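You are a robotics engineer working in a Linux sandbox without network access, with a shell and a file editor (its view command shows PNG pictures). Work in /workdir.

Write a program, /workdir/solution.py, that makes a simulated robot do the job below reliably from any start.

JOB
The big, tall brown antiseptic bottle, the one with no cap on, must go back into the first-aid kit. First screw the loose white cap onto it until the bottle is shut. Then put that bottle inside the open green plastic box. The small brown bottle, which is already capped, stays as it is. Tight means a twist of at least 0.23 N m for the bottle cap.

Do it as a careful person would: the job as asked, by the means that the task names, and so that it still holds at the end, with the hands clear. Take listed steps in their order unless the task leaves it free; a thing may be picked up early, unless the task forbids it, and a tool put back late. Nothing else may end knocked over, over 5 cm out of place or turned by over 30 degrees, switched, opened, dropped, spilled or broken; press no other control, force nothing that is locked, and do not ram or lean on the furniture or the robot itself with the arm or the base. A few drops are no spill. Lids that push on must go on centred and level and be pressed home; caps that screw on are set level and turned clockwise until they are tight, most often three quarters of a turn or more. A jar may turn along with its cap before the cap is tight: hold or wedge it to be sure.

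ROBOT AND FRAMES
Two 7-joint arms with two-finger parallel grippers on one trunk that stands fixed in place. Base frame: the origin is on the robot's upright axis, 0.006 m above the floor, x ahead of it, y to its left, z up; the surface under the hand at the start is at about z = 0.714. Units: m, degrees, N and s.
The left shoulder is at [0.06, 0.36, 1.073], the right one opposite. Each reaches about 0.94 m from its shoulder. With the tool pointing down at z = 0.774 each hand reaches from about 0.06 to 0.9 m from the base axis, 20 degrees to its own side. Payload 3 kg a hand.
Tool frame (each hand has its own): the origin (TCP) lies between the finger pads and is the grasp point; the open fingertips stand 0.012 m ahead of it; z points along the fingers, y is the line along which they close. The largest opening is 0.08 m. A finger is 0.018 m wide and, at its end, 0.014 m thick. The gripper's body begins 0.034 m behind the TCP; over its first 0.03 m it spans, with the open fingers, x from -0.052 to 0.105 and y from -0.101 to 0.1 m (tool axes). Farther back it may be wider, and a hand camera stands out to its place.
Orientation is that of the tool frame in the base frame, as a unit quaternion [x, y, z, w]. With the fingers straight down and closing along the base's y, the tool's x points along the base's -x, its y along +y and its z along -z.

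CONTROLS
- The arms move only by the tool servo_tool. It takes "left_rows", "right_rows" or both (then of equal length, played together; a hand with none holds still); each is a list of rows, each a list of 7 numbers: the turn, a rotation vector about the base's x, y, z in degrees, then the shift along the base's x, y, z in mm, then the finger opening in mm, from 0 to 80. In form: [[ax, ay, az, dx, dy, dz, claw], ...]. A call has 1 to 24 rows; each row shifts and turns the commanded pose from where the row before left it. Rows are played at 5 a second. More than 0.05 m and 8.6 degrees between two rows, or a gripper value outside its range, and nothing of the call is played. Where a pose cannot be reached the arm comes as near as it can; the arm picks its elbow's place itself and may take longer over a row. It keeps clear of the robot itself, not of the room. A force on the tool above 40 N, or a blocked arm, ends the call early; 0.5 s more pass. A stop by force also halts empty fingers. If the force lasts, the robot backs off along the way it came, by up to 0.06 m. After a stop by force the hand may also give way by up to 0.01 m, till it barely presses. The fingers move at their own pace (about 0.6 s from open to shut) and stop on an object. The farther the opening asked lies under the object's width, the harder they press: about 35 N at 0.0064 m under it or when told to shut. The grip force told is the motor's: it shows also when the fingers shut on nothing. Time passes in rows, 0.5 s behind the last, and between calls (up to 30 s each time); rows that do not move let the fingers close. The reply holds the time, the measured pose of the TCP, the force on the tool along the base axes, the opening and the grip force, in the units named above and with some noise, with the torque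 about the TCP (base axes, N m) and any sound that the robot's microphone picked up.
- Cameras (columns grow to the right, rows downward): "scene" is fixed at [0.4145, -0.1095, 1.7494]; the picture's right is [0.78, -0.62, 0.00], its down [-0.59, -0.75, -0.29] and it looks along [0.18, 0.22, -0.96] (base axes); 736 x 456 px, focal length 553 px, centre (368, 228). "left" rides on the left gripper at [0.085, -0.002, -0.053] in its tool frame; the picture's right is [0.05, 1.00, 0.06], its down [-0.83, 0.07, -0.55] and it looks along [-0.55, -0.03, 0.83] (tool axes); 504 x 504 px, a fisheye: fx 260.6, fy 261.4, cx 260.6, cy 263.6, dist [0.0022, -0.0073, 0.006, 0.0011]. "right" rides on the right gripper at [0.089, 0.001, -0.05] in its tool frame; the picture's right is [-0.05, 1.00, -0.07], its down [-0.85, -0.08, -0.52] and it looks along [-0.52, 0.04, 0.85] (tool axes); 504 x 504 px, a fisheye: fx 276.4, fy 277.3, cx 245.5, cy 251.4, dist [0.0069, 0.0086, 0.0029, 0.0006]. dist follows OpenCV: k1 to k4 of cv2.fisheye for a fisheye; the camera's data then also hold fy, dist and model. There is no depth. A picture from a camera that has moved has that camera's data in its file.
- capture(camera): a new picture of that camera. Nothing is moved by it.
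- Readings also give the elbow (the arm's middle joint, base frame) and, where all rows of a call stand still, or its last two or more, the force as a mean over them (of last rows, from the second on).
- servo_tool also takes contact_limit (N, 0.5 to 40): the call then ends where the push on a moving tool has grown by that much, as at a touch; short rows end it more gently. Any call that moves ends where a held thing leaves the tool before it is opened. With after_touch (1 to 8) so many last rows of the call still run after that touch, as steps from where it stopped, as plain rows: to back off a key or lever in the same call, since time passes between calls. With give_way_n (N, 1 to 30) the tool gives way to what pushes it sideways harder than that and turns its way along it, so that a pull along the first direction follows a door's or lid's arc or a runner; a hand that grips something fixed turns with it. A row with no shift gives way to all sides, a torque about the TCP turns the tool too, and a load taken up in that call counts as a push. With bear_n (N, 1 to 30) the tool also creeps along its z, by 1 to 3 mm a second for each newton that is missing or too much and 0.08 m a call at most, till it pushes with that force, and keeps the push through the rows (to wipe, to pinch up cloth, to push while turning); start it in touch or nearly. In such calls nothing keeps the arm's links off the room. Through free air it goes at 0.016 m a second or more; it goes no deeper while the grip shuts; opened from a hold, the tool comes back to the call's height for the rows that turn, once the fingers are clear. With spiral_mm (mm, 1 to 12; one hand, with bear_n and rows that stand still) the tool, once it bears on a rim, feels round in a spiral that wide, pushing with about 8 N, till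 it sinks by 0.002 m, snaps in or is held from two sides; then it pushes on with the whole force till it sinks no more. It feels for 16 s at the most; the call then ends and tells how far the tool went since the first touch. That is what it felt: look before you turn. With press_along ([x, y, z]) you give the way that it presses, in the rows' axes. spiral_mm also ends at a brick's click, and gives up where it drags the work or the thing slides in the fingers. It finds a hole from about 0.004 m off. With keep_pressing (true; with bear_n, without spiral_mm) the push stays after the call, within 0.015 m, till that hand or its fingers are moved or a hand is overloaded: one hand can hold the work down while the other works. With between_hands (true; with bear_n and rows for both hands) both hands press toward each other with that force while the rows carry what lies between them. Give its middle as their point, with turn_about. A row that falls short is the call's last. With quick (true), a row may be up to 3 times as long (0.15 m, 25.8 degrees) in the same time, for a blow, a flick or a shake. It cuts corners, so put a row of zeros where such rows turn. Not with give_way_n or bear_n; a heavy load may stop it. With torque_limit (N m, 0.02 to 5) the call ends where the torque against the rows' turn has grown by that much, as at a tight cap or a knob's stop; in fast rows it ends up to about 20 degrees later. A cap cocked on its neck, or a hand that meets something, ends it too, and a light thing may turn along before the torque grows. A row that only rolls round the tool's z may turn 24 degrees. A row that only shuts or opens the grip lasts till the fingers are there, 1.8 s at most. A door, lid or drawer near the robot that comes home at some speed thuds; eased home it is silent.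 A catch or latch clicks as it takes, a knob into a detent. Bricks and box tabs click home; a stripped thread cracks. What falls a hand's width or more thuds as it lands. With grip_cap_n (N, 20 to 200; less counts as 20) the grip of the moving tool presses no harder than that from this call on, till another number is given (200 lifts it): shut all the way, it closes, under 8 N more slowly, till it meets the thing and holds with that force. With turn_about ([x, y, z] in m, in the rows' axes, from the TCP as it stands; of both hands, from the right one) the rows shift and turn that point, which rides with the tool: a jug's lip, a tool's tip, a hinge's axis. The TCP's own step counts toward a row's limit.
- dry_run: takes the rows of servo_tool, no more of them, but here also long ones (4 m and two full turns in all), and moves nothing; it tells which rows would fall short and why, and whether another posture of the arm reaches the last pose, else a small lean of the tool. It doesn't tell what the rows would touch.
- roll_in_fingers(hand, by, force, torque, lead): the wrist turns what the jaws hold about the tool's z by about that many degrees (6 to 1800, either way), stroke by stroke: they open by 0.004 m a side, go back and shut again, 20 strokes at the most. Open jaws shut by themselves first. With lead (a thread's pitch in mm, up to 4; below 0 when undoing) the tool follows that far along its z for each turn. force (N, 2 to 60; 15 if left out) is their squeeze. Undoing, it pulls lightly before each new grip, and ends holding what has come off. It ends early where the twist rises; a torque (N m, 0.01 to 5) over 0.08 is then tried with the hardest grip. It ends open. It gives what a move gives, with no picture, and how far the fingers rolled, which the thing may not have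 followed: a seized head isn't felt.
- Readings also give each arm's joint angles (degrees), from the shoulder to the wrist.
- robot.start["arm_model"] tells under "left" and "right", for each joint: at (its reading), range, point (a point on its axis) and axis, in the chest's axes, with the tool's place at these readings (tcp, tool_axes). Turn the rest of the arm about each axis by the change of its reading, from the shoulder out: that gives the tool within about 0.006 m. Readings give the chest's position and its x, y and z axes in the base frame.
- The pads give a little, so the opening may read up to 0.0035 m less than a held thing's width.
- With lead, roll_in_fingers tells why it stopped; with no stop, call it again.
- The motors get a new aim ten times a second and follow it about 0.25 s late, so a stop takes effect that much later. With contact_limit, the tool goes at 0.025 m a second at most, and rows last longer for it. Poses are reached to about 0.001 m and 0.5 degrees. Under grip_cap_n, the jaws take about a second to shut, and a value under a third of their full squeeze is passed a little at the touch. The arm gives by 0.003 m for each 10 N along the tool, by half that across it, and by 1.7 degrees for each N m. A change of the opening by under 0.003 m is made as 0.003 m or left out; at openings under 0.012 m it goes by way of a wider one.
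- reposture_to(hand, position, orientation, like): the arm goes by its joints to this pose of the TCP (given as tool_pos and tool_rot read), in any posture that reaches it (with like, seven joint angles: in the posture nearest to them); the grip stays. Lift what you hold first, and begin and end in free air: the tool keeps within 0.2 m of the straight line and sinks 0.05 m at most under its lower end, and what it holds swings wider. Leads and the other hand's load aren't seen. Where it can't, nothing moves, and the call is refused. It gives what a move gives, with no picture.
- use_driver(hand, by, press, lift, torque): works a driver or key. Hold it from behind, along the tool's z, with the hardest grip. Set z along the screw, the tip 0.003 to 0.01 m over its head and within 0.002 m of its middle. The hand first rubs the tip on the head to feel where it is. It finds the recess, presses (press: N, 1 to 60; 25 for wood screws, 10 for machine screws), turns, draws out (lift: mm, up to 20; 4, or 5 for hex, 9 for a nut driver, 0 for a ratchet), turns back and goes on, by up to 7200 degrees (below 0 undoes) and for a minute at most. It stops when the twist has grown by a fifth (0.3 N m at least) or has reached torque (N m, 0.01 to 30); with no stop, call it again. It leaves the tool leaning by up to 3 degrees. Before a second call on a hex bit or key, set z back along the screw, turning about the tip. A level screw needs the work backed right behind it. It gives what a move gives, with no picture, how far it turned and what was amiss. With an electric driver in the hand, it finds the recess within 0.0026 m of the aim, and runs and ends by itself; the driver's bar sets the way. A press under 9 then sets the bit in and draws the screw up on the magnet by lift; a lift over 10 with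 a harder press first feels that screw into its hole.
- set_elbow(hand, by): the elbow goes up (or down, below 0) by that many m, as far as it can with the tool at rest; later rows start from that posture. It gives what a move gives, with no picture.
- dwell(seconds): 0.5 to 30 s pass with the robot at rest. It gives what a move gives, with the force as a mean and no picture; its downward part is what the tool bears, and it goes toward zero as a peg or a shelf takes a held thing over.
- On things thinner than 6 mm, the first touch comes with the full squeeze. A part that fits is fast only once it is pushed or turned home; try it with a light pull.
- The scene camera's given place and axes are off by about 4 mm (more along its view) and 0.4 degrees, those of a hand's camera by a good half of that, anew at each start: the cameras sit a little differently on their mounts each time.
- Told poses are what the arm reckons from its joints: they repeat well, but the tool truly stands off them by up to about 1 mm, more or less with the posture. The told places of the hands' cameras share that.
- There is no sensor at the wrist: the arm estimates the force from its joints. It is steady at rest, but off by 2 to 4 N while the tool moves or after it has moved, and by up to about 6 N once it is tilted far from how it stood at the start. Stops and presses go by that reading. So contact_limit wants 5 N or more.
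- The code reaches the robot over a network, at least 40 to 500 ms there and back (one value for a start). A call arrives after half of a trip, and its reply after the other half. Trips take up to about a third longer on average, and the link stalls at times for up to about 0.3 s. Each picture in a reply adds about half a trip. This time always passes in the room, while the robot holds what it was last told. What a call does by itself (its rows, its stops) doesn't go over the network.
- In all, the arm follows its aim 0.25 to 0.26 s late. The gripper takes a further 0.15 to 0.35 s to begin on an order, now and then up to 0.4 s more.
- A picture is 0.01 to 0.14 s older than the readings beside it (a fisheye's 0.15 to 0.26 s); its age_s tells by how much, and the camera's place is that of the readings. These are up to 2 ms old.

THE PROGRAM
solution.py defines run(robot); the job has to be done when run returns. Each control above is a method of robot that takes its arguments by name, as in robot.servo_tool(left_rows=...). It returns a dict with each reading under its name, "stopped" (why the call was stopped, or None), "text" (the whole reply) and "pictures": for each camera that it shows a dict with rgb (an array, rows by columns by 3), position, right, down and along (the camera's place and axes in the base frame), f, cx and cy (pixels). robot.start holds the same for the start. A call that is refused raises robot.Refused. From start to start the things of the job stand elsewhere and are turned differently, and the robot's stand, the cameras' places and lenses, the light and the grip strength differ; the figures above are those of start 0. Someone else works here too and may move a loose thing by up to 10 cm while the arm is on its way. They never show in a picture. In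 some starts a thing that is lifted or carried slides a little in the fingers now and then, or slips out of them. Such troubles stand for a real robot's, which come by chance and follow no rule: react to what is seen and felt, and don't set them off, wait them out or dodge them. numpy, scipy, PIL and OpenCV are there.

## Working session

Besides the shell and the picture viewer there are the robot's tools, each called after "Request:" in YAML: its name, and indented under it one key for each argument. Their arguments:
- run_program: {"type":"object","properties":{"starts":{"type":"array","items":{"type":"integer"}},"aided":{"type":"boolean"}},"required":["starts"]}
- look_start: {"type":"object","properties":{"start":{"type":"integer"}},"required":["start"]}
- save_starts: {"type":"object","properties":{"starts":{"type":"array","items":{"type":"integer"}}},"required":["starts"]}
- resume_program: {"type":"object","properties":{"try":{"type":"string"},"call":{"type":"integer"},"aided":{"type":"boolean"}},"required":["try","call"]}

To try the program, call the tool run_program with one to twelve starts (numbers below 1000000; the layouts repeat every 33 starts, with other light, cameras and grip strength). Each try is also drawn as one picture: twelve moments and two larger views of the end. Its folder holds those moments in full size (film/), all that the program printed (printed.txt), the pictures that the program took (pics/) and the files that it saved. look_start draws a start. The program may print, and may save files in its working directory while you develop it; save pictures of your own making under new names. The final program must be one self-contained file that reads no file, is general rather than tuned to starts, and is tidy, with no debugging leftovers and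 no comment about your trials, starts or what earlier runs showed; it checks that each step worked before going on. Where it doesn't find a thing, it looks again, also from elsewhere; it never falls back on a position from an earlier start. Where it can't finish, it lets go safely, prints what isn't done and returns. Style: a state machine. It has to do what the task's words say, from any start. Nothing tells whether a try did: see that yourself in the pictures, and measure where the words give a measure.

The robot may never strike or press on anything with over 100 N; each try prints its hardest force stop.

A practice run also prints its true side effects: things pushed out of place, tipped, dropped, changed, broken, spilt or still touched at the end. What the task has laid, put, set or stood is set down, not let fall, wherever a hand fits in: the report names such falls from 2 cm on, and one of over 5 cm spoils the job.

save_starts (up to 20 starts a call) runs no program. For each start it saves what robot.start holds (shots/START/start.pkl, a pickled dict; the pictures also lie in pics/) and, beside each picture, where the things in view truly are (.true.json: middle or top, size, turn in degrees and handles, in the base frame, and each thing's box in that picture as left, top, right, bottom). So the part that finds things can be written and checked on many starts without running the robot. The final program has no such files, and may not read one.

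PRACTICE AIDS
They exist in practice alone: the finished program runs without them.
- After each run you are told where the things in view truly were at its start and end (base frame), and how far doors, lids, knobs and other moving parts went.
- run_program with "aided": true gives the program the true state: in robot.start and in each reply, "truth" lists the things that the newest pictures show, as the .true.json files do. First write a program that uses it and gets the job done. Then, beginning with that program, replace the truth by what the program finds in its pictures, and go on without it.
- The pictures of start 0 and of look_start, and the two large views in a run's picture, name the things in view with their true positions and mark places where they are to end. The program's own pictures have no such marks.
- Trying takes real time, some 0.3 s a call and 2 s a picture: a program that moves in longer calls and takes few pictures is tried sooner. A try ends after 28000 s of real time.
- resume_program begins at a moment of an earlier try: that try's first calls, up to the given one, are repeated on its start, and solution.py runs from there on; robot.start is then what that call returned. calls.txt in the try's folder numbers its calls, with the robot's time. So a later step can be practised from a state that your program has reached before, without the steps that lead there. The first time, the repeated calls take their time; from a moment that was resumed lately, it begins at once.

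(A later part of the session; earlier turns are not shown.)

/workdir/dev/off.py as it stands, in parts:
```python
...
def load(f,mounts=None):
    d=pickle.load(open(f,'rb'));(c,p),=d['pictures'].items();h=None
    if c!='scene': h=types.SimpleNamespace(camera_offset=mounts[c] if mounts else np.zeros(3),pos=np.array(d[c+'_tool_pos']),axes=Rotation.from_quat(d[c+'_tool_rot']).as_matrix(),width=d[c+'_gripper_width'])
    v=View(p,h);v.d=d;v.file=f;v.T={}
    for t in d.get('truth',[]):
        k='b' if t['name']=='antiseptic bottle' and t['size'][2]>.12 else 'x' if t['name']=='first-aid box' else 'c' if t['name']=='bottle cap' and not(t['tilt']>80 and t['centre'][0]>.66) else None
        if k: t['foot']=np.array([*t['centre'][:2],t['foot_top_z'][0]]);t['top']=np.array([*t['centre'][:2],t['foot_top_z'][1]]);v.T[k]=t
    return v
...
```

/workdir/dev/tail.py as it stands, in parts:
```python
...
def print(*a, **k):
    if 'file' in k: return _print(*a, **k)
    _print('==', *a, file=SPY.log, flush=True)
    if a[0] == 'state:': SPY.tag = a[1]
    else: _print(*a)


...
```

```bash
cd /workdir && cat src/things.py && cat src/vision.py
```

```text
# ---------------------------------------------------------------- things

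BOTTLE_HEIGHT, CAPPED_HEIGHT, CAP_HEIGHT, BOX_HEIGHT = 0.1315, 0.1365, 0.0205, 0.074
NECK_WIDTH, CAP_WIDTH, BODY_WIDTH, BODY_LENGTH, BODY_MIDDLE = 0.0175, 0.023, 0.030, 0.052, 0.055


def label(side, half_width, bottom, top):
    """The sides and the top of a label that bends round one of the bottle's wide faces."""
    corners = [(-1, bottom)] + [(share, top) for share in np.linspace(-1, 1, 9)] + [(1, bottom)]
    path = [(side * share * half_width, side * (15.5 - 3 * abs(share) ** 3), level) for share, level in corners]
    return Border(PALE, path, np.array([0, side, 0]))


# Models, in mm: lists of the parts whose outlines show in a picture.
PAD = np.array([(9.2, 42.5, 8.7), (9.2, 48.5, 8.7), (9.2, 48.5, -5.2), (-9.2, 48.5, -5.2), (-9.2, 42.5, -5.2)])
PADS = [Border(DARK, PAD[::-1]), Border(DARK, PAD * [1, -1, 1])]
LABELS = [label(-1, 22.3, 45, 78), label(1, 21.3, 40, 71.5)]
MOUTH = [Border(AMBER, ring(0, 8.1), UP)]
CAP_TOP = [Border(PALE, ring(0, 11.5), UP)]
BOTTLE = [Border(AMBER, ring(BOTTLE_HEIGHT * 1000, 8.1), UP), *LABELS]
CAPPED = [Border(PALE, ring(CAPPED_HEIGHT * 1000, 11.5), UP), *LABELS]
CAP = [Solid(GREY, [(-10.25, 11.5), (10.25, 11.5)])]
FALLEN = [Solid(BROWN, [(1, 23, 12, 10), (4, 24.5, 13.5, 11), (84, 24.5, 13.5, 11), (93, 22, 13, 11),
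                        (101, 17, 11.5, 10), (109, 8.5, 8.5, 8.5), (116, 8.5, 8.5, 8.5)]), *LABELS]
BOX = [Solid(GREEN, [(0, 105, 60, 20), (66, 112, 67, 25), (70, 116.5, 71, 28), (74, 116.5, 71, 28)])]


def best_first(things):
    return sorted(things, key=lambda thing: -thing.contrast)


def best_borne_out(things, least):
    """The thing with the most support, or None if that is too little."""
    best = max(things, key=lambda thing: thing.support.mean())
    note('best', best.origin, best.yaw, best.axis, best.support, sorted(thing.support.mean() for thing in things)[-4:])
    return best if best.support.mean() > least else None


def green_box(views, area):
    """The box that pictures of the whole table show, or None."""
    places, shifts = area.places, Area(UP * BOX_HEIGHT / 2, 0.05, 0.05, 0.05).places.reshape(-1, 3)
    score = sum(np.clip(view.sample(places + shift, GREEN) - np.median(view.sample(places, GREEN)), 0, 0.4)
                * view.sees(places + shift) for view in views for shift in shifts)
    guesses = best_first(Thing(BOX, place, turned(yaw)).search(views, 0.072, 0, (0, 5), 0.008)
                         for place in area.peaks(score, 2) for yaw in range(-90, 90, 10))[:5]
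    return best_borne_out([guess.search(views, 0.008, 0.012, step=0.004)
                           .fit(views, rise=0.003, turn=0.2, scale=0.01, reach=0.012) for guess in guesses], 0.44)


def sight_box(view, near, axes):
    """The box that one picture shows about where it is expected, or None."""
    box = Thing(BOX, near, axes).search([view], 0.12, 0, range(-30, 31, 6), 0.006).fit([view], turn=0.2, reach=0.008)
    note('box', box.origin, box.yaw, box.support, box.scale)
    return box if box.support[0] > 0.45 else None


def outside(box, points):
    """How far points lie outside the box; below 0 within it."""
    return np.max(np.abs((points - box.origin) @ box.axes) - [0.117, 0.071, BOX_HEIGHT], axis=-1)


def likely_caps(views, area):
    """Places where a cap may stand on its rim."""
    tops = area.places + UP * CAP_HEIGHT
    score = sum(np.clip(ndimage.maximum_filter(view.spots(tops, 0.0115, 0.006, PALE), 3), -0.1, 0.3) for view in views)
    guesses = best_first(Thing(CAP_TOP, place + UP * CAP_HEIGHT).search(views, 0.009, 0.009, step=0.003)
                         for place in area.peaks(ndimage.gaussian_filter(score, 1), 8))
    return [top.origin for top in guesses[:2]]


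def strayed_caps(views, changes, area):
    """Places where a cap may have come to rest, on any face."""
    middles = area.places + UP * CAP_HEIGHT / 2
    score = sum(np.clip(ndimage.maximum_filter(view.spots(middles, 0.013, 0.007, GREY), 3), 0, 0.25) for view in views)
    score += np.clip(5 * changes.spots(middles, 0.012, 0.014, DARK), 0, 1)
    return area.peaks(ndimage.gaussian_filter(score, 1), 4)


def cap_pose(views, near, least):
    """The loose cap that pictures from several sides show within a good hand's width of a place, or None."""
    area = Area(near, 0.12, 0.12, 0.003)
    score = sum(np.clip(view.spots(area.places, 0.013, 0.007, GREY), 0, 0.25) for view in views)
    guesses = [Thing(CAP, place, axes) for place in [near, *area.peaks(ndimage.gaussian_filter(score, 1), 3)]
               for axes in [np.eye(3), *map(laid, range(0, 180, 45))]]
    cap = best_borne_out([guess.search(views, 0.012, 0.012, (-15, 0, 15), 0.003)
                          .fit(views, rise=0.01, turn=0.2, scale=0) for guess in guesses], least)
    if cap and not points_to_top(views, cap):
        cap.axes = cap.axes * [1, -1, -1]
    return cap


def points_to_top(views, cap):
    """Whether the cap's axis points to its closed end. The open end is darker in the middle than at the rim."""
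    view = max(views, key=lambda view: abs(unit(view.eye - cap.origin) @ cap.axis))
    end = np.sign((view.eye - cap.origin) @ cap.axis)
    middle, rim = (np.median(view.sample(cap.origin + ring(end * 10.25, radius) @ cap.axes.T / 1000, DARK))
                   for radius in (5, 10.3))
    note('hollow', middle - rim)
    return (middle > rim + 0.21) != (end > 0)


def slide_in_fingers(view, middle):
    """How far a held cap hangs below where its middle should be."""
    def contrast(drop):
        return sum(np.tanh(10 * np.abs(view.fall(points, 0.0006 * normals, DARK))).mean()
                   for points, normals, _ in Thing(CAP, middle - UP * drop).outlines(view))

    return max(np.arange(-0.002, 0.016, 0.0005), key=contrast)


def likely_bottles(views, area, model):
    shoulders, tops, cue = area.places + UP * 0.095, area.places + UP * BOTTLE_HEIGHT, model[0].cue
    score = sum(np.clip(view.spots(shoulders, 0.014, 0.02, BROWN), -0.05, 0.4)
                + np.clip(ndimage.maximum_filter(view.spots(tops, 0.008, 0.007, cue), 5), 0, 0.4) for view in views)
    return best_first(Thing(model, place).search(views, 0.012, 0.009, range(0, 360, 20), 0.003)
                      for place in area.peaks(ndimage.gaussian_filter(score, 1), 8))[:2]


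def laid_bottle(place, way, roll):
    """A bottle that lies with its body over a place, on a wide face or, rolled by a quarter turn, on a narrow one."""
    height = (BODY_LENGTH if roll % 180 else BODY_WIDTH) / 2
    return Thing(FALLEN, place + UP * height - heading(way) * BODY_MIDDLE, laid(way) @ turned(roll))


def lying_size(bottle):
    """How high a lying bottle is, and how wide."""
    return (BODY_LENGTH, BODY_WIDTH) if abs(bottle.axes[2, 0]) > 0.7 else (BODY_WIDTH, BODY_LENGTH)


def likely_fallen_bottles(views, changes, area):
    def best_at(place):
        return best_first(laid_bottle(place, way, roll).search(views, 0.04, step=0.005)
                          for way in range(0, 360, 15) for roll in (0, 90))[0]

    middles = area.places + UP * 0.02
    browns = [view.sample(middles, BROWN) - np.median(view.sample(middles[area.open], BROWN)) for view in views]
    score = np.clip(changes.sample(middles, DARK), 0, 0.5) + np.clip(np.median(browns, axis=0), 0, 0.5)
    return best_first(map(best_at, area.peaks(ndimage.gaussian_filter(score, 5), 8)))[:2]


def fallen_bottle(views, place, way):
    """The bottle that lies over a place, about along that heading, or None."""
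    options = [laid_bottle(place, way + turn, roll).search(views, 0.027, 0.006, (-8, -4, 0, 4, 8), 0.003)
               .fit(views, rise=0.01, turn=0.2, tilt=0.05, scale=0) for turn in (0, 180) for roll in range(0, 360, 90)]
    return best_borne_out(options, 0.4)


def sight(view, disc, near):
    """The disc that one picture shows within a good hand's width of where it is expected, or None."""
    area = Area(near, 0.12, 0.12, 0.003)
    area.open = apart(area.places, near) < 0.115
    places = [near, *area.peaks(view.spots(area.places, norm(disc[0].points[0]), 0.005, disc[0].cue), 6)]
    found = [Thing(disc, place).search([view], 0.006).fit([view], scale=0.06) for place in places]
    found = [thing for thing in found if thing.support[0] > 0.65 and abs(thing.scale - 1) < 0.15]
    return max(found, key=lambda thing: thing.support[0] - norm(thing.origin - near), default=None)


def roughness(views, area):
    """How sharply the colour changes from place to place, as most of the pictures have it."""
    def slope(view, cue):
        return ndimage.gaussian_gradient_magnitude(view.sample(area.places, cue), 1)

    return np.median([np.hypot(slope(view, PALE), slope(view, GREEN)) for view in views], axis=0)


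def table_top(views, area, box):
    """Marks the places on the table: the hull of the largest plain patch and the box."""
    patches, _ = ndimage.label(ndimage.maximum_filter(roughness(views, area), 3) < 0.06)
    known = (patches == np.bincount(patches[patches > 0], minlength=1).argmax()) | (outside(box, area.places) < 0.04)
    hull = cv2.convexHull(np.argwhere(known.T).astype(np.int32))
    return ndimage.maximum_filter(cv2.fillConvexPoly(np.zeros(known.shape, np.uint8), hull, 1), 9) > 0


def bare_table(views, wanted, bottle):
    """The place near a wanted one that has the least round it, the bottle aside."""
    area = Area(wanted, 0.12, 0.12, 0.004)
    area.open = apart(area.places, wanted) < 0.04
    taken = (roughness(views, area) > 0.08) & (apart(area.places, bottle) > 0.08)
    return area.best(-ndimage.uniform_filter(taken * 1.0, 35) - apart(area.places, wanted))


def bare_floor(view, box):
    """The place on the box's floor that leaves the most room round a bottle standing lengthwise."""
    floor = Area(UP * 0.003, 0.1, 0.058, 0.002)
    floor.places = box.origin + box.scale * floor.places @ box.axes.T
    green = view.sample(floor.places, GREEN)
    bare = ndimage.median_filter((green > np.percentile(green, 70) - 0.15) & (roughness([view], floor) < 0.06), 3)
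    room = sum(ndimage.uniform_filter(bare * 1.0, (27 + more, 15 + more), mode="constant") for more in range(0, 12, 2))
    return floor.best(room - norm(floor.places[..., :2]))


# ---------------------------------------------------------------- pictures

# Weights on the logarithms of red, green and blue that make a thing stand out from its surroundings.
AMBER = (0.6, -0.2, -0.4)
BROWN = (0.5, -0.5, -0.7)
PALE = (-0.5, 0.3, 1.0)
GREY = (-1.3, 0.0, 1.3)
GREEN = (-1.0, 1.3, -0.3)
DARK = (-0.3, -0.4, -0.3)


class View:
    """A picture with the pose of its camera."""

    def __init__(self, picture, hand=None):
        self.lens, self.hand, self.maps = picture, hand, {}
        self.tone = np.log(cv2.GaussianBlur(np.asarray(picture["rgb"], np.float32), (0, 0), 0.8) + 10)
        self.axes = np.column_stack([picture[key] for key in ("right", "down", "along")])
        self.eye = np.array(picture["position"], float)
        if hand:
            self.tool_pos, self.tool_axes, self.opening = hand.pos, hand.axes, hand.width
            self.eye += hand.axes @ hand.camera_offset

    def since(self, earlier):
        """A picture that is dark where this one differs from an earlier one of the same fixed camera."""
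        view, change = copy(self), self.tone - earlier.tone
        view.tone, view.maps = -cv2.GaussianBlur(np.abs(change - np.median(change, axis=(0, 1))), (0, 0), 1.5), {}
        return view

    def project(self, points):
        """Columns, rows and angles off the optical axis."""
        lens = self.lens
        x, y, z = np.moveaxis((points - self.eye) @ self.axes, -1, 0)
        radius = np.hypot(x, y) + 1e-12
        angle = np.arctan2(radius, z)
        if lens.get("model") == "fisheye":
            spread = angle * np.polyval([*lens["dist"][::-1], 1.0], angle ** 2) / radius
        else:
            spread = 1 / np.maximum(z, 1e-6)
        return lens["f"] * x * spread + lens["cx"], lens.get("fy", lens["f"]) * y * spread + lens["cy"], angle

    def sample(self, points, cue):
        if cue not in self.maps:
            self.maps[cue] = self.tone @ np.float32(cue)
        columns, rows, _ = self.project(points)
        return ndimage.map_coordinates(self.maps[cue], [rows, columns], order=1, mode="nearest")

    def fall(self, points, gaps, cue):
        """By how much the cue falls across each point."""
        return self.sample(points - gaps, cue) - self.sample(points + gaps, cue)

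    def sees(self, points):
        """Which points lie in the picture and are not hidden by the camera's own gripper."""
        columns, rows, angle = self.project(points)
        height, width, _ = self.tone.shape
        seen = (angle < 1.0) & (columns > 3) & (columns < width - 4) & (rows > 3) & (rows < height - 4)
        if self.hand:
            eye, local = (self.eye - self.tool_pos) @ self.tool_axes, (points - self.tool_pos) @ self.tool_axes
            for plane in (0.010, -0.010):
                share = (eye[0] - plane) / np.maximum(eye[0] - local[..., 0], 1e-6)
                aside = np.abs(eye[1] + share * (local[..., 1] - eye[1])) - self.opening / 2
                ahead = eye[2] + share * (local[..., 2] - eye[2])
                finger = (ahead < 0.013) & (np.abs(aside - 0.006 + 0.7 * np.minimum(ahead + 0.002, 0)) < 0.009)
                seen &= ~((share < 1) & (finger | (ahead < -0.036)))
        return seen

    def pixel(self, points):
        """The size of a pixel at those points."""
        return norm(points - self.eye) / self.lens["f"]

    def edges(self, points, normals, cue, reach):
        """How far along each normal the cue falls most steeply, and by how much."""
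        pixel = self.pixel(points)
        count = int(max(4, 2 * reach / pixel.mean()))
        steps = np.arange(-count - 3, count + 4) / 2
        profile = self.sample(points[:, None] + (pixel[:, None] * steps)[..., None] * normals[:, None], cue)
        fall = profile[:, :-4] - profile[:, 4:]
        best = 1 + np.argmax((fall * (1 - 2 * (steps[2:-2] / count) ** 2))[:, 1:-1], axis=1)
        before, peak, after = (fall[np.arange(len(best)), best + k] for k in (-1, 0, 1))
        fine = np.clip((after - before) / np.maximum(2 * (2 * peak - before - after), 1e-6), -1, 1)
        return (steps[best + 2] + fine / 2) * pixel, peak

    def spots(self, centres, radius, margin, cue):
        """How far a ball at each centre stands out from a ring round it; 0 where it is out of sight."""
        across = unit(np.cross(centres - self.eye, self.axes[:, 1]))
        along = np.cross(across, unit(centres - self.eye))
        ways = [np.cos(a) * across + np.sin(a) * along for a in np.radians(np.arange(0, 360, 36))]
        inner = np.sort([self.sample(centres + 0.5 * radius * way, cue) for way in ways[::2]], axis=0)
        outer = np.sort([self.sample(centres + (radius + margin) * way, cue) for way in ways], axis=0)
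        return (inner[1] - outer[-3]) * self.sees(centres)


class Border:
    """The border of a patch: a path in mm that runs anticlockwise round it, seen from the side that it faces."""

    def __init__(self, cue, path, faces=None):
        path = np.array(path) / 1000
        legs = [np.linspace(start, end, 2 + int(norm(end - start) / 0.002))[:-1] for start, end in zip(path, path[1:])]
        path = np.vstack([*legs, path[-1]])
        self.cue, self.faces = cue, faces
        self.points, self.tangents = (path[1:] + path[:-1]) / 2, np.diff(path, axis=0)

    def trace(self, eye):
        rays = unit(eye - self.points)
        shown = np.full(len(rays), True) if self.faces is None else rays @ self.faces > 0.12
        return self.points[shown], unit(np.cross(self.tangents, rays))[shown]


class Solid:
    """A stack of rings, of which the silhouette shows."""

    def __init__(self, cue, rings):
        rings = np.array(rings, float)
        levels = np.linspace(rings[0, 0], rings[-1, 0], 2 + int((rings[-1, 0] - rings[0, 0]) / 4))
        mesh = np.array([ring(*(np.interp(level, rings[:, 0], column) for column in rings.T))[:-1] for level in levels])
        mesh = np.concatenate([mesh[:1] * UP, mesh, mesh[-1:] * UP]) / 1000
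        beside = np.roll(mesh, -1, axis=1)
        faces = unit(np.cross(beside[:-1] - mesh[1:], beside[1:] - mesh[:-1]))
        level_edges = ((mesh + beside)[1:-1] / 2, faces[:-1], faces[1:])
        rising_edges = ((mesh[1:-2] + mesh[2:-1]) / 2, faces[1:-1], np.roll(faces, 1, axis=1)[1:-1])
        self.cue = cue
        self.points, self.first, self.second = (np.concatenate(pair).reshape(-1, 3)
                                                for pair in zip(level_edges, rising_edges))

    def trace(self, eye):
        one, other = (np.sum(faces * (eye - self.points), axis=1, keepdims=True) for faces in (self.first, self.second))
        shown = (one * other < 0)[:, 0]
        return self.points[shown], unit(self.first * np.abs(other) + self.second * np.abs(one))[shown]


def ring(level, length, width=None, corner=None):
    """A closed path round a circle, or round a rounded rectangle with those half sides."""
    width, corner = width or length, corner or length
    ways = np.array([heading(angle)[:2] for angle in range(1, 360, 2)])
    path = np.vstack([[length, 0], np.sign(ways) * [length - corner, width - corner] + corner * ways, [length, 0]])
    run = np.r_[0, np.cumsum(norm(np.diff(path, axis=0)))]
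    marks = np.linspace(0, run[-1], 49)
    return np.column_stack([np.interp(marks, run, path[:, 0]), np.interp(marks, run, path[:, 1]), np.full(49, level)])


class Thing:
    """A model at a pose. Its support is the share of its outline that each picture bears out."""

    def __init__(self, parts, origin, axes=np.eye(3)):
        self.parts, self.origin, self.axes = parts, np.array(origin, float), axes
        self.scale, self.support, self.contrast = 1.0, np.zeros(1), 0.0

    yaw = property(lambda self: bearing(self.axes[:, 0]))
    axis = property(lambda self: self.axes[:, 2])
    upright = property(lambda self: self.axis[2] > 0.5)
    lying = property(lambda self: abs(self.axis[2]) <= 0.5)

    def outlines(self, view):
        """For each part: the outline points in sight, their outward normals and its cue."""
        for part in self.parts:
            points, normals = part.trace((view.eye - self.origin) @ self.axes / self.scale)
            points, normals = self.origin + self.scale * points @ self.axes.T, normals @ self.axes.T
            seen = view.sees(points)
            if seen.any():
                yield points[seen], normals[seen], part.cue

    def search(self, views, reach, rise=0.0, turns=(0,), step=0.002):
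        """Moves to the nearby place and turn where the outline shows the most contrast."""
        level, upward = (step * np.arange(-round(span / step), round(span / step) + 1) for span in (reach, rise))
        shifts, options = lattice(level, level, upward).reshape(-1, 1, 3), []
        for turn in turns:
            trial = Thing(self.parts, self.origin, turned(turn) @ self.axes)
            total, count = np.zeros(len(shifts)), 20
            for view in views:
                for points, normals, cue in trial.outlines(view):
                    gaps = (normals * np.maximum(0.7 * step, 1.2 * view.pixel(points))[:, None])[::2]
                    total += np.tanh(view.fall(points[::2] + shifts, gaps, cue) / 0.25).sum(axis=1)
                    count += len(gaps)
            options.append((total.max() / np.sqrt(count), self.origin + shifts[total.argmax(), 0], trial.axes))
        self.contrast, self.origin, self.axes = max(options, key=lambda option: option[0])
        return self

    def fit(self, views, rise=0.0, turn=0.0, tilt=0.0, scale=0.02, reach=0.003):
        """Draws the outline onto the pictures' edges. Rise, turn, tilt and scale say how uncertain these are."""
        freedom, change = np.array([0.05, 0.05, rise, tilt, tilt, turn, scale]), np.zeros(7)
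        for span in reach * np.array([1, 1, 0.6, 0.4, 0.4]):
            slopes, misses, falls = self.measure(views, span)
            slopes, step = slopes * freedom, np.zeros(7)
            for tolerance in (4, 2, 1, 0.6):
                weights = np.clip(falls / 0.15, 0, 1) ** 2 / (1 + ((misses - slopes @ step) / tolerance) ** 2) / 4
                weighted = slopes.T * weights
                step = np.linalg.solve(weighted @ slopes + np.eye(7), weighted @ misses - change)
            change += step
            step *= freedom
            self.origin, self.scale = self.origin + step[:3], self.scale * (1 + step[6])
            self.axes = Rotation.from_rotvec(step[3:6]).as_matrix() @ self.axes
        self.support = np.array([self.support_in(view) for view in views])
        return self

    def support_in(self, view):
        _, misses, falls = self.measure([view], 0.0015)
        return np.sum((falls > 0.06) & (np.abs(misses) < 1.3)) / max(len(falls), 30)

    def measure(self, views, span):
        """For each outline point: how it moves with the pose, how many pixels its edge lies off, and its contrast."""
        found = [(np.zeros((0, 7)), [], [])]
        for view in views:
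            for points, normals, cue in self.outlines(view):
                misses, falls = view.edges(points, normals, cue, span)
                arms, pixel = points - self.origin, np.maximum(view.pixel(points), 0.0005)
                slopes = np.column_stack([normals, np.cross(arms, normals), np.sum(arms * normals, axis=1)])
                found.append((slopes / pixel[:, None], misses / pixel, falls))
        return map(np.concatenate, zip(*found))


class Area:
    """A level grid of places round a centre; open marks those that are worth a look."""

    def __init__(self, centre, reach_x, reach_y, step):
        xs, ys = (np.arange(-reach, reach + step / 2, step) for reach in (reach_x, reach_y))
        self.places = centre + lattice(xs, ys, [0])[:, :, 0]
        self.open = np.full(self.places.shape[:2], True)

    def peaks(self, score, count):
        """The places of the highest local maxima."""
        found = np.argwhere((score == ndimage.maximum_filter(score, 7)) & (score > 0) & self.open)
        return [self.places[tuple(at)] for at in sorted(found, key=lambda at: -score[tuple(at)])[:count]]

    def best(self, score):
        return self.places[self.open][score[self.open].argmax()]
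```

```bash
cd /workdir && ls runs | tail -20 && ls runs/037_start3006 runs/037_start3006/film && cat runs/037_start3006/printed.txt | head -60
```

```text
030_start2009
031_start2009
032_start2009
033_start2025
034_start2009
035_start2025
036_start2009
037_start3000
037_start3001
037_start3002
037_start3003
037_start3004
037_start3005
037_start3006
037_start3007
037_start3008
037_start3009
037_start3010
037_start3011
038_start3004
runs/037_start3006:
calls.txt
film
film.png
pics
printed.txt
solution.py

runs/037_start3006/film:
00_0s.png
01_45s.png
02_97s.png
03_160s.png
04_251s.png
05_370s.png
06_533s.png
07_646s.png
08_740s.png
09_899s.png
10_1017s.png
11_1183s.png
state: prepare
state: find_box
state: find_table
state: plan
state: find_cap
state: plan
state: find_bottle
state: plan
state: choose_spots
state: plan
state: stand_bottle
The load has slipped out of the right hand.
state: check_bottle
state: plan
state: stand_bottle
The load has slipped out of the right hand.
state: check_bottle
state: plan
state: stand_bottle
state: check_bottle
state: plan
state: hold_bottle
state: measure_mouth
state: pick_cap
state: seat_cap
The load has slipped out of the left hand.
state: check_cap
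state: plan
state: find_cap
state: find_cap
state: plan
state: clear_cap
state: fetch_cap
state: check_cap
state: plan
state: find_cap
state: find_cap
state: plan
state: clear_cap
state: fetch_cap
state: check_cap
state: plan
state: find_cap
state: find_cap
state: plan
state: clear_cap
state: fetch_cap
state: check_cap
state: plan
state: find_cap
state: find_cap
state: plan
state: clear_cap
state: fetch_cap
state: check_cap
state: plan
state: find_cap
state: find_cap
state: plan
state: clear_cap
```

View /workdir/runs/037_start3006/film.png

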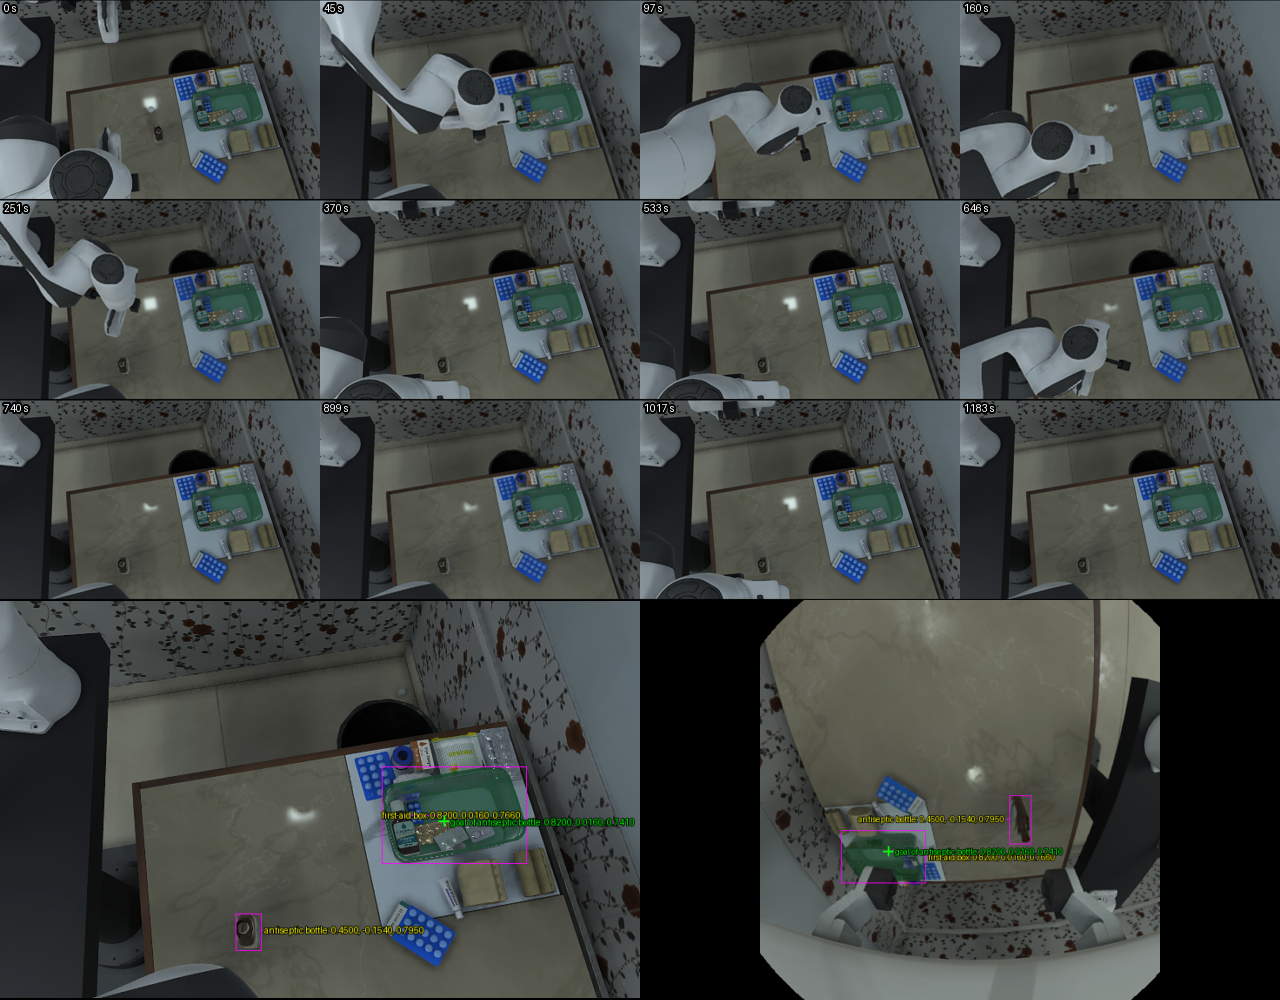

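```bash
cd /workdir && wc -l runs/037_start3006/calls.txt && sed -n 1,5p runs/037_start3006/calls.txt | cut -c1-250 && ls runs/037_start3006/pics | grep png | head -80 | tr '\n' ' '
```

```text
848 runs/037_start3006/calls.txt
1 3.0 s servo_tool
2 4.1 s dwell
3 4.3 s capture
4 7.4 s servo_tool
5 8.5 s dwell
000_left.png 000_right.png 000_scene.png 003_right.png 007_left.png 011_left.png 014_right.png 015_scene.png 020_left.png 023_left.png 027_left.png 032_left.png 035_left.png 039_left.png 042_left.png 052_right.png 068_left.png 072_left.png 076_left.png 079_left.png 087_right.png 105_left.png 108_left.png 112_left.png 115_left.png 123_right.png 141_right.png 144_right.png 148_right.png 151_right.png 158_left.png 161_left.png 172_left.png 176_left.png 179_left.png 183_left.png 187_left.png 190_left.png 193_left.png 211_left.png 214_left.png 218_left.png 223_left.png 225_right.png 226_scene.png 230_right.png 233_right.png 236_right.png 243_left.png 246_left.png 250_left.png 255_left.png 258_left.png 262_left.png 269_right.png 272_right.png 276_right.png 282_left.png 285_left.png 289_left.png 295_right.png 298_right.png 302_right.png 307_left.png 309_right.png 310_scene.png 316_left.png 319_left.png 322_left.png 334_left.png 337_left.png 341_left.png 346_left.png 348_right.png 349_scene.png 353_right.png 356_right.png 359_right.png 366_left.png 369_left.png 
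```

```bash
cd /workdir && sed -n 186,226p runs/037_start3006/calls.txt | tr '\n' ';' && python3 - <<'E'
from PIL import Image
d='runs/037_start3006/pics/'
n=['193_left','211_left','214_left','218_left','223_left','226_scene']
W=Image.new('RGB',(504*3,504*2))
for i,k in enumerate(n):
    im=Image.open(d+k+'.png').convert('RGB')
    if im.width>504: im=im.resize((504,312))
    W.paste(im,(504*(i%3),504*(i//3)))
W.save('dev/m1.png')
E
```

```text
186 252.2 s dwell;187 252.3 s capture;188 253.8 s servo_tool;189 254.8 s servo_tool;190 257.5 s servo_tool;191 258.6 s dwell;192 258.7 s capture;193 259.9 s dwell;194 260.1 s capture;195 260.3 s capture;196 263.5 s servo_tool;197 264.6 s servo_tool;198 265.7 s dwell;199 265.8 s capture;200 268.5 s servo_tool;201 269.6 s dwell;202 269.8 s capture;203 272.5 s servo_tool;204 273.6 s dwell;205 273.7 s capture;206 275.4 s servo_tool;207 278.0 s servo_tool;208 280.6 s servo_tool;209 281.7 s servo_tool;210 282.8 s dwell;211 282.9 s capture;212 285.6 s servo_tool;213 286.7 s dwell;214 286.8 s capture;215 289.5 s servo_tool;216 290.6 s dwell;217 290.8 s capture;218 292.4 s servo_tool;219 296.9 s servo_tool;220 297.9 s servo_tool;221 299.0 s dwell;222 299.1 s capture;223 301.8 s servo_tool;224 302.9 s dwell;225 303.1 s capture;226 305.8 s servo_tool;
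```

View /workdir/dev/m1.png

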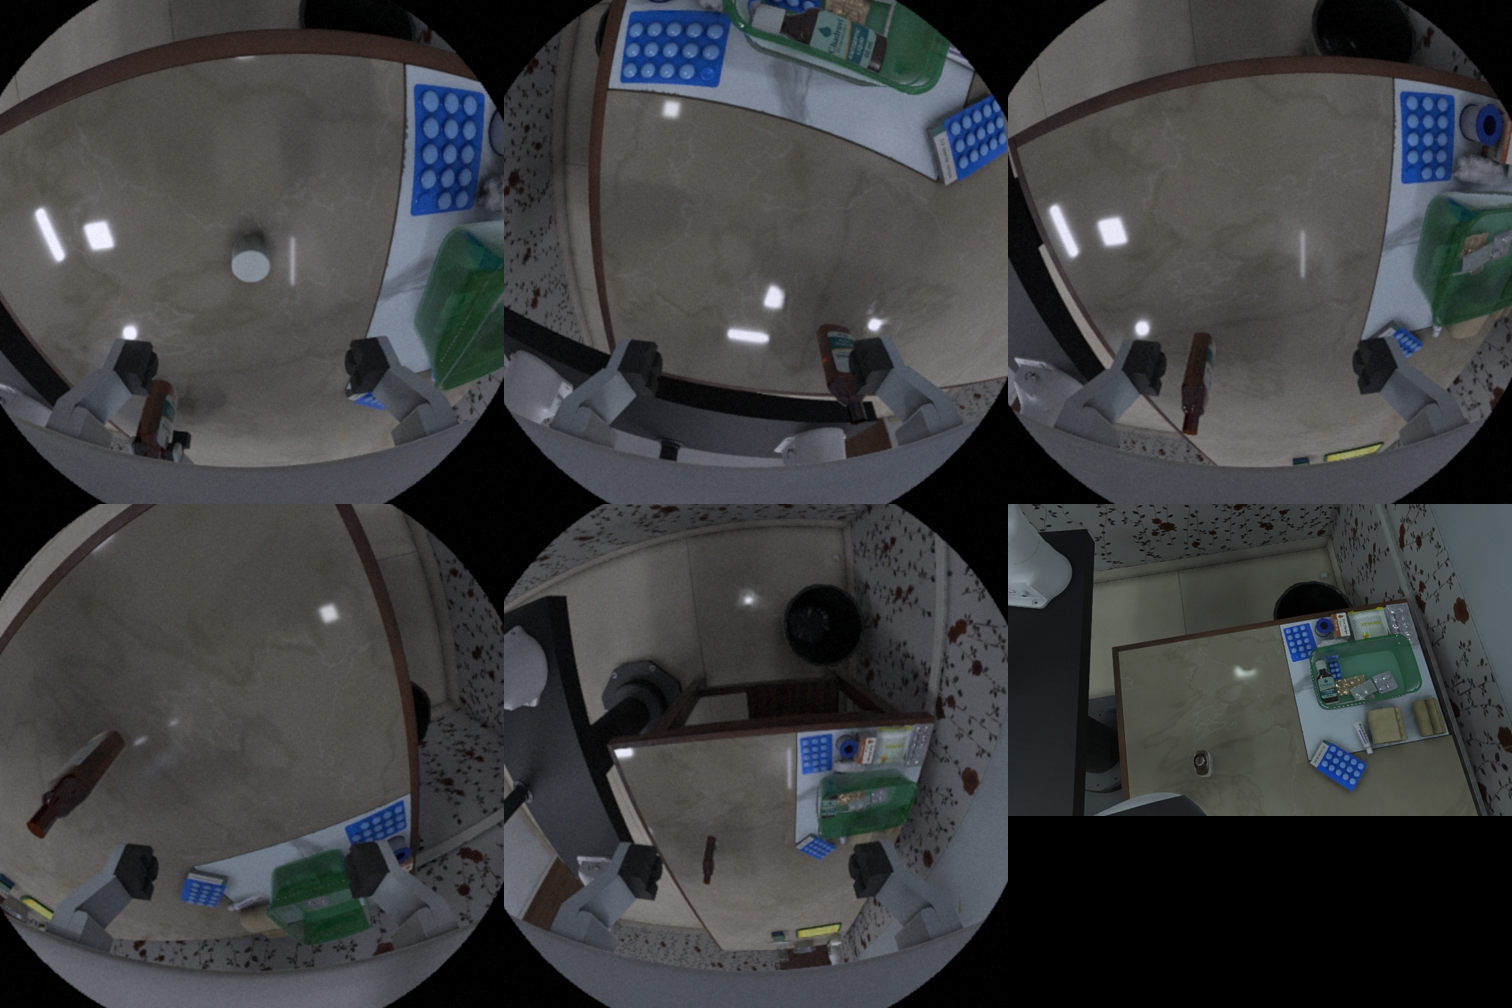

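```bash
cd /workdir && for d in runs/037_*; do echo "$d: $(awk '/^state/{s=$2} /slipped/{printf "%s ", s}' $d/printed.txt)"; done; echo; for d in runs/0[12]*; do if [ -f $d/printed.txt ]; then r=$(awk '/^state/{ if (p=="seat_cap" && $2=="check_cap") printf "capslip "; if (p=="stow_bottle" && $2=="check_bottle") printf "stowslip "; if ($2=="raise_bottle") printf "raise "; p=$2}' $d/printed.txt); [ -n "$r" ] && echo "$d: $r | $(tail -1 $d/printed.txt | cut -c1-40)"; fi; done; cat dev/off.py | head -60; cat dev/raise.py; cat dev/build.sh; cat dev/spy.py
```

```text
runs/037_start3000: 
runs/037_start3001: stand_bottle stow_bottle fetch_bottle raise_bottle raise_bottle 
runs/037_start3002: 
runs/037_start3003: 
runs/037_start3004: stow_bottle raise_bottle 
runs/037_start3005: stow_bottle raise_bottle raise_bottle raise_bottle raise_bottle raise_bottle 
runs/037_start3006: stand_bottle stand_bottle seat_cap 
runs/037_start3007: 
runs/037_start3008: stow_bottle 
runs/037_start3009: 
runs/037_start3010: 
runs/037_start3011: 

import pickle,glob,sys,time,types
exec(open('/workdir/src/head.py').read()+open('/workdir/src/vision.py').read()+open('/workdir/src/things.py').read())
note=lambda *a:None
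np.set_printoptions(precision=1,suppress=True,linewidth=200)
def load(f,mounts=None):
    d=pickle.load(open(f,'rb'));(c,p),=d['pictures'].items();h=None
    if c!='scene': h=types.SimpleNamespace(camera_offset=mounts[c] if mounts else np.zeros(3),pos=np.array(d[c+'_tool_pos']),axes=Rotation.from_quat(d[c+'_tool_rot']).as_matrix(),width=d[c+'_gripper_width'])
    v=View(p,h);v.d=d;v.file=f;v.T={}
    for t in d.get('truth',[]):
        k='b' if t['name']=='antiseptic bottle' and t['size'][2]>.12 else 'x' if t['name']=='first-aid box' else 'c' if t['name']=='bottle cap' and not(t['tilt']>80 and t['centre'][0]>.66) else None
        if k: t['foot']=np.array([*t['centre'][:2],t['foot_top_z'][0]]);t['top']=np.array([*t['centre'][:2],t['foot_top_z'][1]]);v.T[k]=t
    return v
def snaps(run,pat,mounts=None): return [load(f,mounts) for f in sorted(glob.glob(f'{run}/snap*{pat}.pkl'))]
def draw(v,things,size=300,pad=1.25):
    P=np.vstack([o[0] for t in things for o in t.outlines(v)]+[t.origin for t in things]);u,w,_=v.project(P);c=((u.max()+u.min())/2,(w.max()+w.min())/2);h=max(np.ptp(u),np.ptp(w))/2*pad+4;k=size/2/h
    M=np.float32([[k,0,size/2-k*c[0]],[0,k,size/2-k*c[1]]]);im=cv2.warpAffine((255*(np.asarray(v.lens['rgb'])/255)**.7).astype(np.uint8),M,(size,size),flags=cv2.INTER_CUBIC)
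    for a,b,s in zip(u,w,v.sees(P)): cv2.circle(im,(int(round(k*(a-c[0])+size/2)),int(round(k*(b-c[1])+size/2))),1,(0,255,255) if s else (255,0,255),-1)
    return im
def sheet(ims,cols,out='/tmp/a.png'):
    ims=list(ims)+[ims[0]*0]*(-len(ims)%cols);cv2.imwrite(out,np.vstack([np.hstack(ims[i:i+cols]) for i in range(0,len(ims),cols)])[...,::-1])
RUNS=sorted(glob.glob('/workdir/runs/012_*'))

def offsets(run):
    m={}
    for c in('left','right'):
        v=load(sorted(glob.glob(f'{run}/snap*_{c}_*.pkl'))[0]);v.hand=None
        t=Thing(PADS,v.tool_pos,v.tool_axes).search([v],.008,.008).fit([v],rise=.05,turn=.005,tilt=.005,scale=0);m[c]=(v.tool_pos-t.origin)@v.tool_axes
    return m
import json
def start_views(s):
    d=pickle.load(open(f'/workdir/shots/{s}/start.pkl','rb'));V=[];T={}
    for c,p in d['pictures'].items():
        h=None
        if c!='scene':
            h=types.SimpleNamespace(camera_offset=np.zeros(3),pos=np.array(d[c+'_tool_pos']),axes=Rotation.from_quat(d[c+'_tool_rot']).as_matrix(),width=.08);v=View(p)
            h.camera_offset=(h.pos-Thing(PADS,h.pos,h.axes).search([v],.008,.008).fit([v],rise=.05,scale=0).origin)@h.axes
        V.append(View(p,h))
    for f in glob.glob(f'/workdir/shots/{s}/pics/*.true.json'):
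        J=json.load(open(f));J=J if isinstance(J,list) else J.get('things',J)
        for t in J:
            k='b' if t['name']=='antiseptic bottle' and t['size'][2]>.12 else 'x' if t['name']=='first-aid box' else 'c' if t['name']=='bottle cap' and t['tilt']<45 else None
            if k: t['foot']=np.array([*t['centre'][:2],t['foot_top_z'][0]]);t['top']=np.array([*t['centre'][:2],t['foot_top_z'][1]]);T[k]=t
    return V,T
def surveys(starts=range(33)):
    for run in RUNS:
        V=snaps(run,'survey',offsets(run));T={}
        for v in V: T.update(v.T)
        yield run[-3:],V,T
    for s in starts: yield (s,*start_views(s))

import re
def stations(kind):
    for run in sorted(glob.glob('/workdir/runs/01[56]_*')):
        m=None
        tags=sorted({re.search(r'_([cb][a-z]+\d)_(\d+)_study',f).groups() for f in glob.glob(run+f'/snap*_{kind}*_study.pkl')})
        for tag,yaw in tags:
            m=m or offsets(run)
            S={k:[load(f,m) for f in sorted(glob.glob(f'{run}/snap*_{tag}_{yaw}_{k}.pkl'),key=lambda f:int(re.search(r'snap(\d+)',f)[1]))] for k in('over','spot','study')}
            A=sum(S.values(),[]);bx=[v.T['x'] for v in [load(f) for f in glob.glob(run+'/snap0[1-5]_*')] if 'x' in v.T][0]
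            T=[t for v in A for t in v.d['truth'] if (t['name']=='bottle cap' and t['centre'][0]<bx['centre'][0]-.11 if tag[0]=='c' else t['name']=='antiseptic bottle' and t['size'][2]>.12)]


def run(robot):
    global SPY
    SPY = Spy(robot)
    j = Job(SPY); h = j.left
    j.shut = True; j.table = TABLE
    SPY.capture(camera='left')
    b = [t for t in SPY.last['truth'] if t['name'] == 'antiseptic bottle' and t['centre'][0] < .6][0]
    c = [t for t in SPY.last['truth'] if t['name'] == 'bottle cap' and t['centre'][0] < .6][0]
    way = bearing(np.subtract(c['centre'], b['centre']))
    j.bottle = Thing(FALLEN, np.array(c['centre']) - heading(way) * (CAPPED_HEIGHT - 0.0102), laid(way))
    j.raise_bottle()
TABLE = 0.7165
#!/bin/bash
# dev build: with logging.  "final": strips the development lines.
cd /workdir
if [ "$1" = final ]; then cat src/{head,arms,vision,things,job}.py | grep -vE '^\s*(note|peek)\(' > solution.py
else cat src/{head,arms,vision,things,job}.py dev/spy.py dev/tail.py $1 > solution.py; fi
python3 -m py_compile solution.py && wc -l solution.py


import pickle, time
class Spy:
    """Development wrapper: logs every call and keeps every picture with its readings."""
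    def __init__(s, robot):
        s.r = robot; s.start = robot.start; s.Refused = robot.Refused; s.last = dict(robot.start); s.n = 0; s.k = 0; s.tag = ''
        s.log = open('log.txt', 'w')
    def __getattr__(s, name):
        def f(**k):
            r = getattr(s.r, name)(**k); s.k += 1
            s.last.update({a: b for a, b in r.items() if a != 'pictures'})
            if name == 'dry_run': print(s.k, 'dry', list(k), r['text'][:300].replace('\n', ' '), file=s.log, flush=True)
            elif name == 'capture':
                s.n += 1; pickle.dump({**s.last, **r}, open(f"snap{s.n:02d}_{k['camera']}_{s.tag}.pkl", 'wb'))
                T = [(t['name'][:3], t['centre'], t['yaw'], t['tilt']) for t in r.get('truth', []) if t['name'] == 'bottle cap' and t['centre'][0] < .66 or t['name'] == 'antiseptic bottle' and t['size'][2] > .12]
                print(s.k, 'capture', s.n, k['camera'], s.tag, T, file=s.log, flush=True)
            else:
                h = k.get('hand') or ('left' if 'left_rows' in k else 'right'); l = s.last; o = 'left' if h == 'right' else 'right'
                extra = [x[:150] for x in r['text'].split('\n') if not x.startswith(('t:', 'left_', 'right_', 'chest', 'left joints', 'right joints'))]
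                print(s.k, l['t'], name[:5], h[0], {a[:7]: b for a, b in k.items() if np.isscalar(b) and a != 'hand'}, l[h + '_tool_pos'], 'F', l[h + '_wrist_force'], 'Tz', l[h + '_torque'][2], l[o + '_torque'][2], 'w', l[h + '_gripper_width'], l[h + '_grip_force'], 'q', [int(x) for x in l[h + '_joint angles']], extra or '', file=s.log, flush=True)
            return r
        return f
```

```bash
cd /workdir && cat dev/kin.py; cat dev/ed.py; cat dev/st.sh; cat dev/resume_shut.py; for s in 3001 3004 3005; do echo $s; sed -n '/stow_bottle/,$p' runs/037_start$s/printed.txt | sed 's/state: //; s/The load has slipped out of the/SLIP/' | grep -v '^plan' | tr '\n' ' '; echo; done
```

```text
import numpy as np,pickle
from scipy.spatial.transform import Rotation as Rot
from scipy.optimize import least_squares
st=pickle.load(open('/workdir/shots/0/start.pkl','rb'))
CH=np.array(st['chest position'])
def fk(hand,q,full=False):
    m=st['arm_model'][hand]
    R=np.eye(3);t=np.zeros(3);pts=[]
    for i in range(7):
        p=np.array(m['point'][i]);a=np.array(m['axis'][i]);a/=np.linalg.norm(a)
        pts.append(R@p+t+CH)
        r=Rot.from_rotvec(a*np.radians(q[i]-m['at'][i])).as_matrix()
        t=t+R@(p-r@p);R=R@r
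    P=R@np.array(m['tcp'])+t+CH; T=R@np.array(m['tool_axes']).T
    return (P,T,np.array(pts)) if full else (P,T)
def ik(hand,P,T,q0,w=1e-4):
    rg=np.array(st['arm_model'][hand]['range'])
    def f(q):
        p,t=fk(hand,q)
        return np.r_[(p-P)*10,Rot.from_matrix(t@T.T).as_rotvec(),w*(q-q0)]
    r=least_squares(f,np.clip(q0,rg[:,0]+1,rg[:,1]-1),bounds=(rg[:,0],rg[:,1]),max_nfev=60)
    e=f(r.x)
    return r.x,np.linalg.norm(e[:3])*100,np.degrees(np.linalg.norm(e[3:6]))
def aim(az,tilt):
    """tool z leans by tilt from down toward azimuth az; the camera (tool x) is on the az side / on top"""
    a,t=np.radians([az,tilt]);h=np.array([np.cos(a),np.sin(a),0]);u=np.array([0,0,1.])
    z=h*np.sin(t)-u*np.cos(t);x=h*np.cos(t)+u*np.sin(t)
    return np.c_[x,np.cross(z,x),z]
if __name__=='__main__':
    np.set_printoptions(precision=3,suppress=True,linewidth=200)
    rng=np.random.default_rng(0)
    for az in (60,90,120):
        print('az',az)
        for k in range(8):
            q0=np.array([0,20,0,110,0,60,0.])+rng.normal(0,1,7)*[20,10,20,10,80,30,100]
            q,e,a=ik('right',np.array([.45,-.05,.76]),aim(az,80),q0)
            if e<1 and a<1: print(q.round(),fk('right',q,True)[2][[3,4]].ravel())
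    for tilt in (30,40,45,50,55,60):
        q,e,a=ik('left',np.array([.898,.027,.845]),aim(-21.6,tilt),np.array([20,70,0,50,0,20,-180.]))
        print(tilt,q.round(),e,a)
class F:
    def __init__(s,n): s.p=f'/workdir/src/{n}.py'
    def __enter__(s): s.t=open(s.p).read();return s
    def __exit__(s,e,*a):
        if not e: open(s.p,'w').write(s.t)
    def __call__(s,a,b):
        assert s.t.count(a)==1,(s.t.count(a),a)
        s.t=s.t.replace(a,b)
    def span(s,a,b,new):
        i=s.t.index(a);j=s.t.index(b,i) if b else len(s.t);s.t=s.t[:i]+new+s.t[j:]
#!/bin/bash
# one line per try: states, twists, seat, shut, stops
for r in "$@"; do echo -n "${r##*start}: "; python3 - $r/log.txt <<'P'
import sys,re
out=[];tw=[]
for l in open(sys.argv[1]):
    if l.startswith('== state:'):
        s=l.split()[2]
        if tw: out.append(str(tw).replace(' ',''));tw=[]
        if s not in('plan','prepare','find_table','choose_spots'): out.append(s)
    elif '## stroke' in l: tw.append(round(float(l.split()[2])*100))
    elif '## seat' in l: out.append('(z%.0f s%.0f)'%(float(re.findall(r'[-\d.]+',l)[2]),float(l.split()[-1])))
    elif '## shut' in l or '## on neck' in l: out.append('(%.1f)'%float(re.findall(r'[-\d.]+',l)[2]))
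    elif '## carrying' in l and '40.0 0.0' not in l: out.append(l[5:].strip())
    elif 'left the tool' in l: out.append('DROP')
    elif 'out of reach' in l and ' dry ' not in l: out.append('REACH')
    elif 'stopped in' in l and 'contact' not in l and 'spiral' not in l: out.append('STOP')
    elif 'heard' in l: out.append(re.search(r'heard: \w+',l)[0])
t=' '.join(out)
for a,b in(('find_box find_cap find_bottle','F'),('stand_bottle check_bottle','S'),('hold_bottle measure_mouth pick_cap','H'),('choose_berth pick_bottle stow_bottle check_stowed finish','END')): t=t.replace(a,b)
print(t)
P
done


_ft = Job.find_table
def find_table(self):
    _ft(self)
    self.shut = True; self.cap = Thing(CAP, [0, 0, 0]); self.first_views = list(self.views)
    self.table = TRUE_TABLE
    return self.plan
Job.find_table = find_table
TRUE_TABLE = 0.7295
3001
stow_bottle SLIP left hand. check_bottle find_bottle fetch_bottle SLIP left hand. find_bottle fetch_bottle find_bottle raise_bottle SLIP left hand. check_bottle find_bottle raise_bottle check_bottle find_bottle raise_bottle SLIP left hand. check_bottle find_bottle raise_bottle check_bottle find_bottle raise_bottle check_bottle find_bottle raise_bottle check_bottle find_bottle raise_bottle check_bottle find_bottle raise_bottle check_bottle find_bottle raise_bottle check_bottle stand_bottle check_bottle Stopped, as check_bottle keeps failing. Not done: the bottle is not seen in the box. 
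3004
stow_bottle SLIP left hand. check_bottle find_bottle fetch_bottle find_bottle raise_bottle check_bottle find_bottle raise_bottle check_bottle find_bottle raise_bottle check_bottle find_bottle raise_bottle check_bottle find_bottle raise_bottle SLIP left hand. check_bottle find_bottle raise_bottle check_bottle find_bottle raise_bottle check_bottle find_bottle raise_bottle check_bottle find_bottle raise_bottle check_bottle find_bottle raise_bottle check_bottle find_bottle Stopped, as find_bottle keeps failing. Not done: the bottle is not seen in the box. 
3005
stow_bottle SLIP left hand. check_bottle find_bottle fetch_bottle find_bottle raise_bottle SLIP left hand. check_bottle find_bottle raise_bottle SLIP left hand. check_bottle find_bottle raise_bottle SLIP left hand. check_bottle find_bottle raise_bottle check_bottle find_bottle raise_bottle check_bottle find_bottle raise_bottle check_bottle find_bottle raise_bottle check_bottle find_bottle raise_bottle SLIP left hand. check_bottle find_bottle raise_bottle SLIP left hand. check_bottle find_bottle raise_bottle check_bottle find_bottle Stopped, as find_bottle keeps failing. Not done: the bottle is not seen in the box. 
```

```bash
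cd /workdir && cat runs/037_start3006/pics/316_left.json; echo; python3 - <<'E'
from PIL import Image
d='runs/037_start3006/pics/'
n=['316_left','319_left','322_left','334_left','337_left','341_left']
W=Image.new('RGB',(504*3,504*2))
for i,k in enumerate(n):
    im=Image.open(d+k+'.png').convert('RGB')
    W.paste(im,(504*(i%3),504*(i//3)))
W=W.resize((1134,756));W.save('dev/m1.png')
E
python3 - <<'E'
import pickle
st=pickle.load(open('/workdir/shots/0/start.pkl','rb'))
print(st['arm_model']['left']['range']);print(st['arm_model']['right']['range'])
E
```

```text
{"position": [0.6926, 0.1181, 0.9485], "right": [0.3234, -0.9463, -0.0015], "down": [-0.8178, -0.2803, 0.5027], "along": [-0.476, -0.1613, -0.8644], "f": 247.8, "cx": 244.4, "cy": 249.3, "fy": 248.6, "dist": [0.0167, -0.0003, 0.0083, 0.0006], "model": "fisheye", "age_s": 0.243}
[[-164.0, 164.0], [-99.0, 99.0], [-164.0, 164.0], [6.0, 174.0], [-164.0, 164.0], [-33.0, 179.0], [-209.0, 119.0]]
[[-164.0, 164.0], [-99.0, 99.0], [-164.0, 164.0], [6.0, 174.0], [-164.0, 164.0], [-33.0, 179.0], [-209.0, 119.0]]
```

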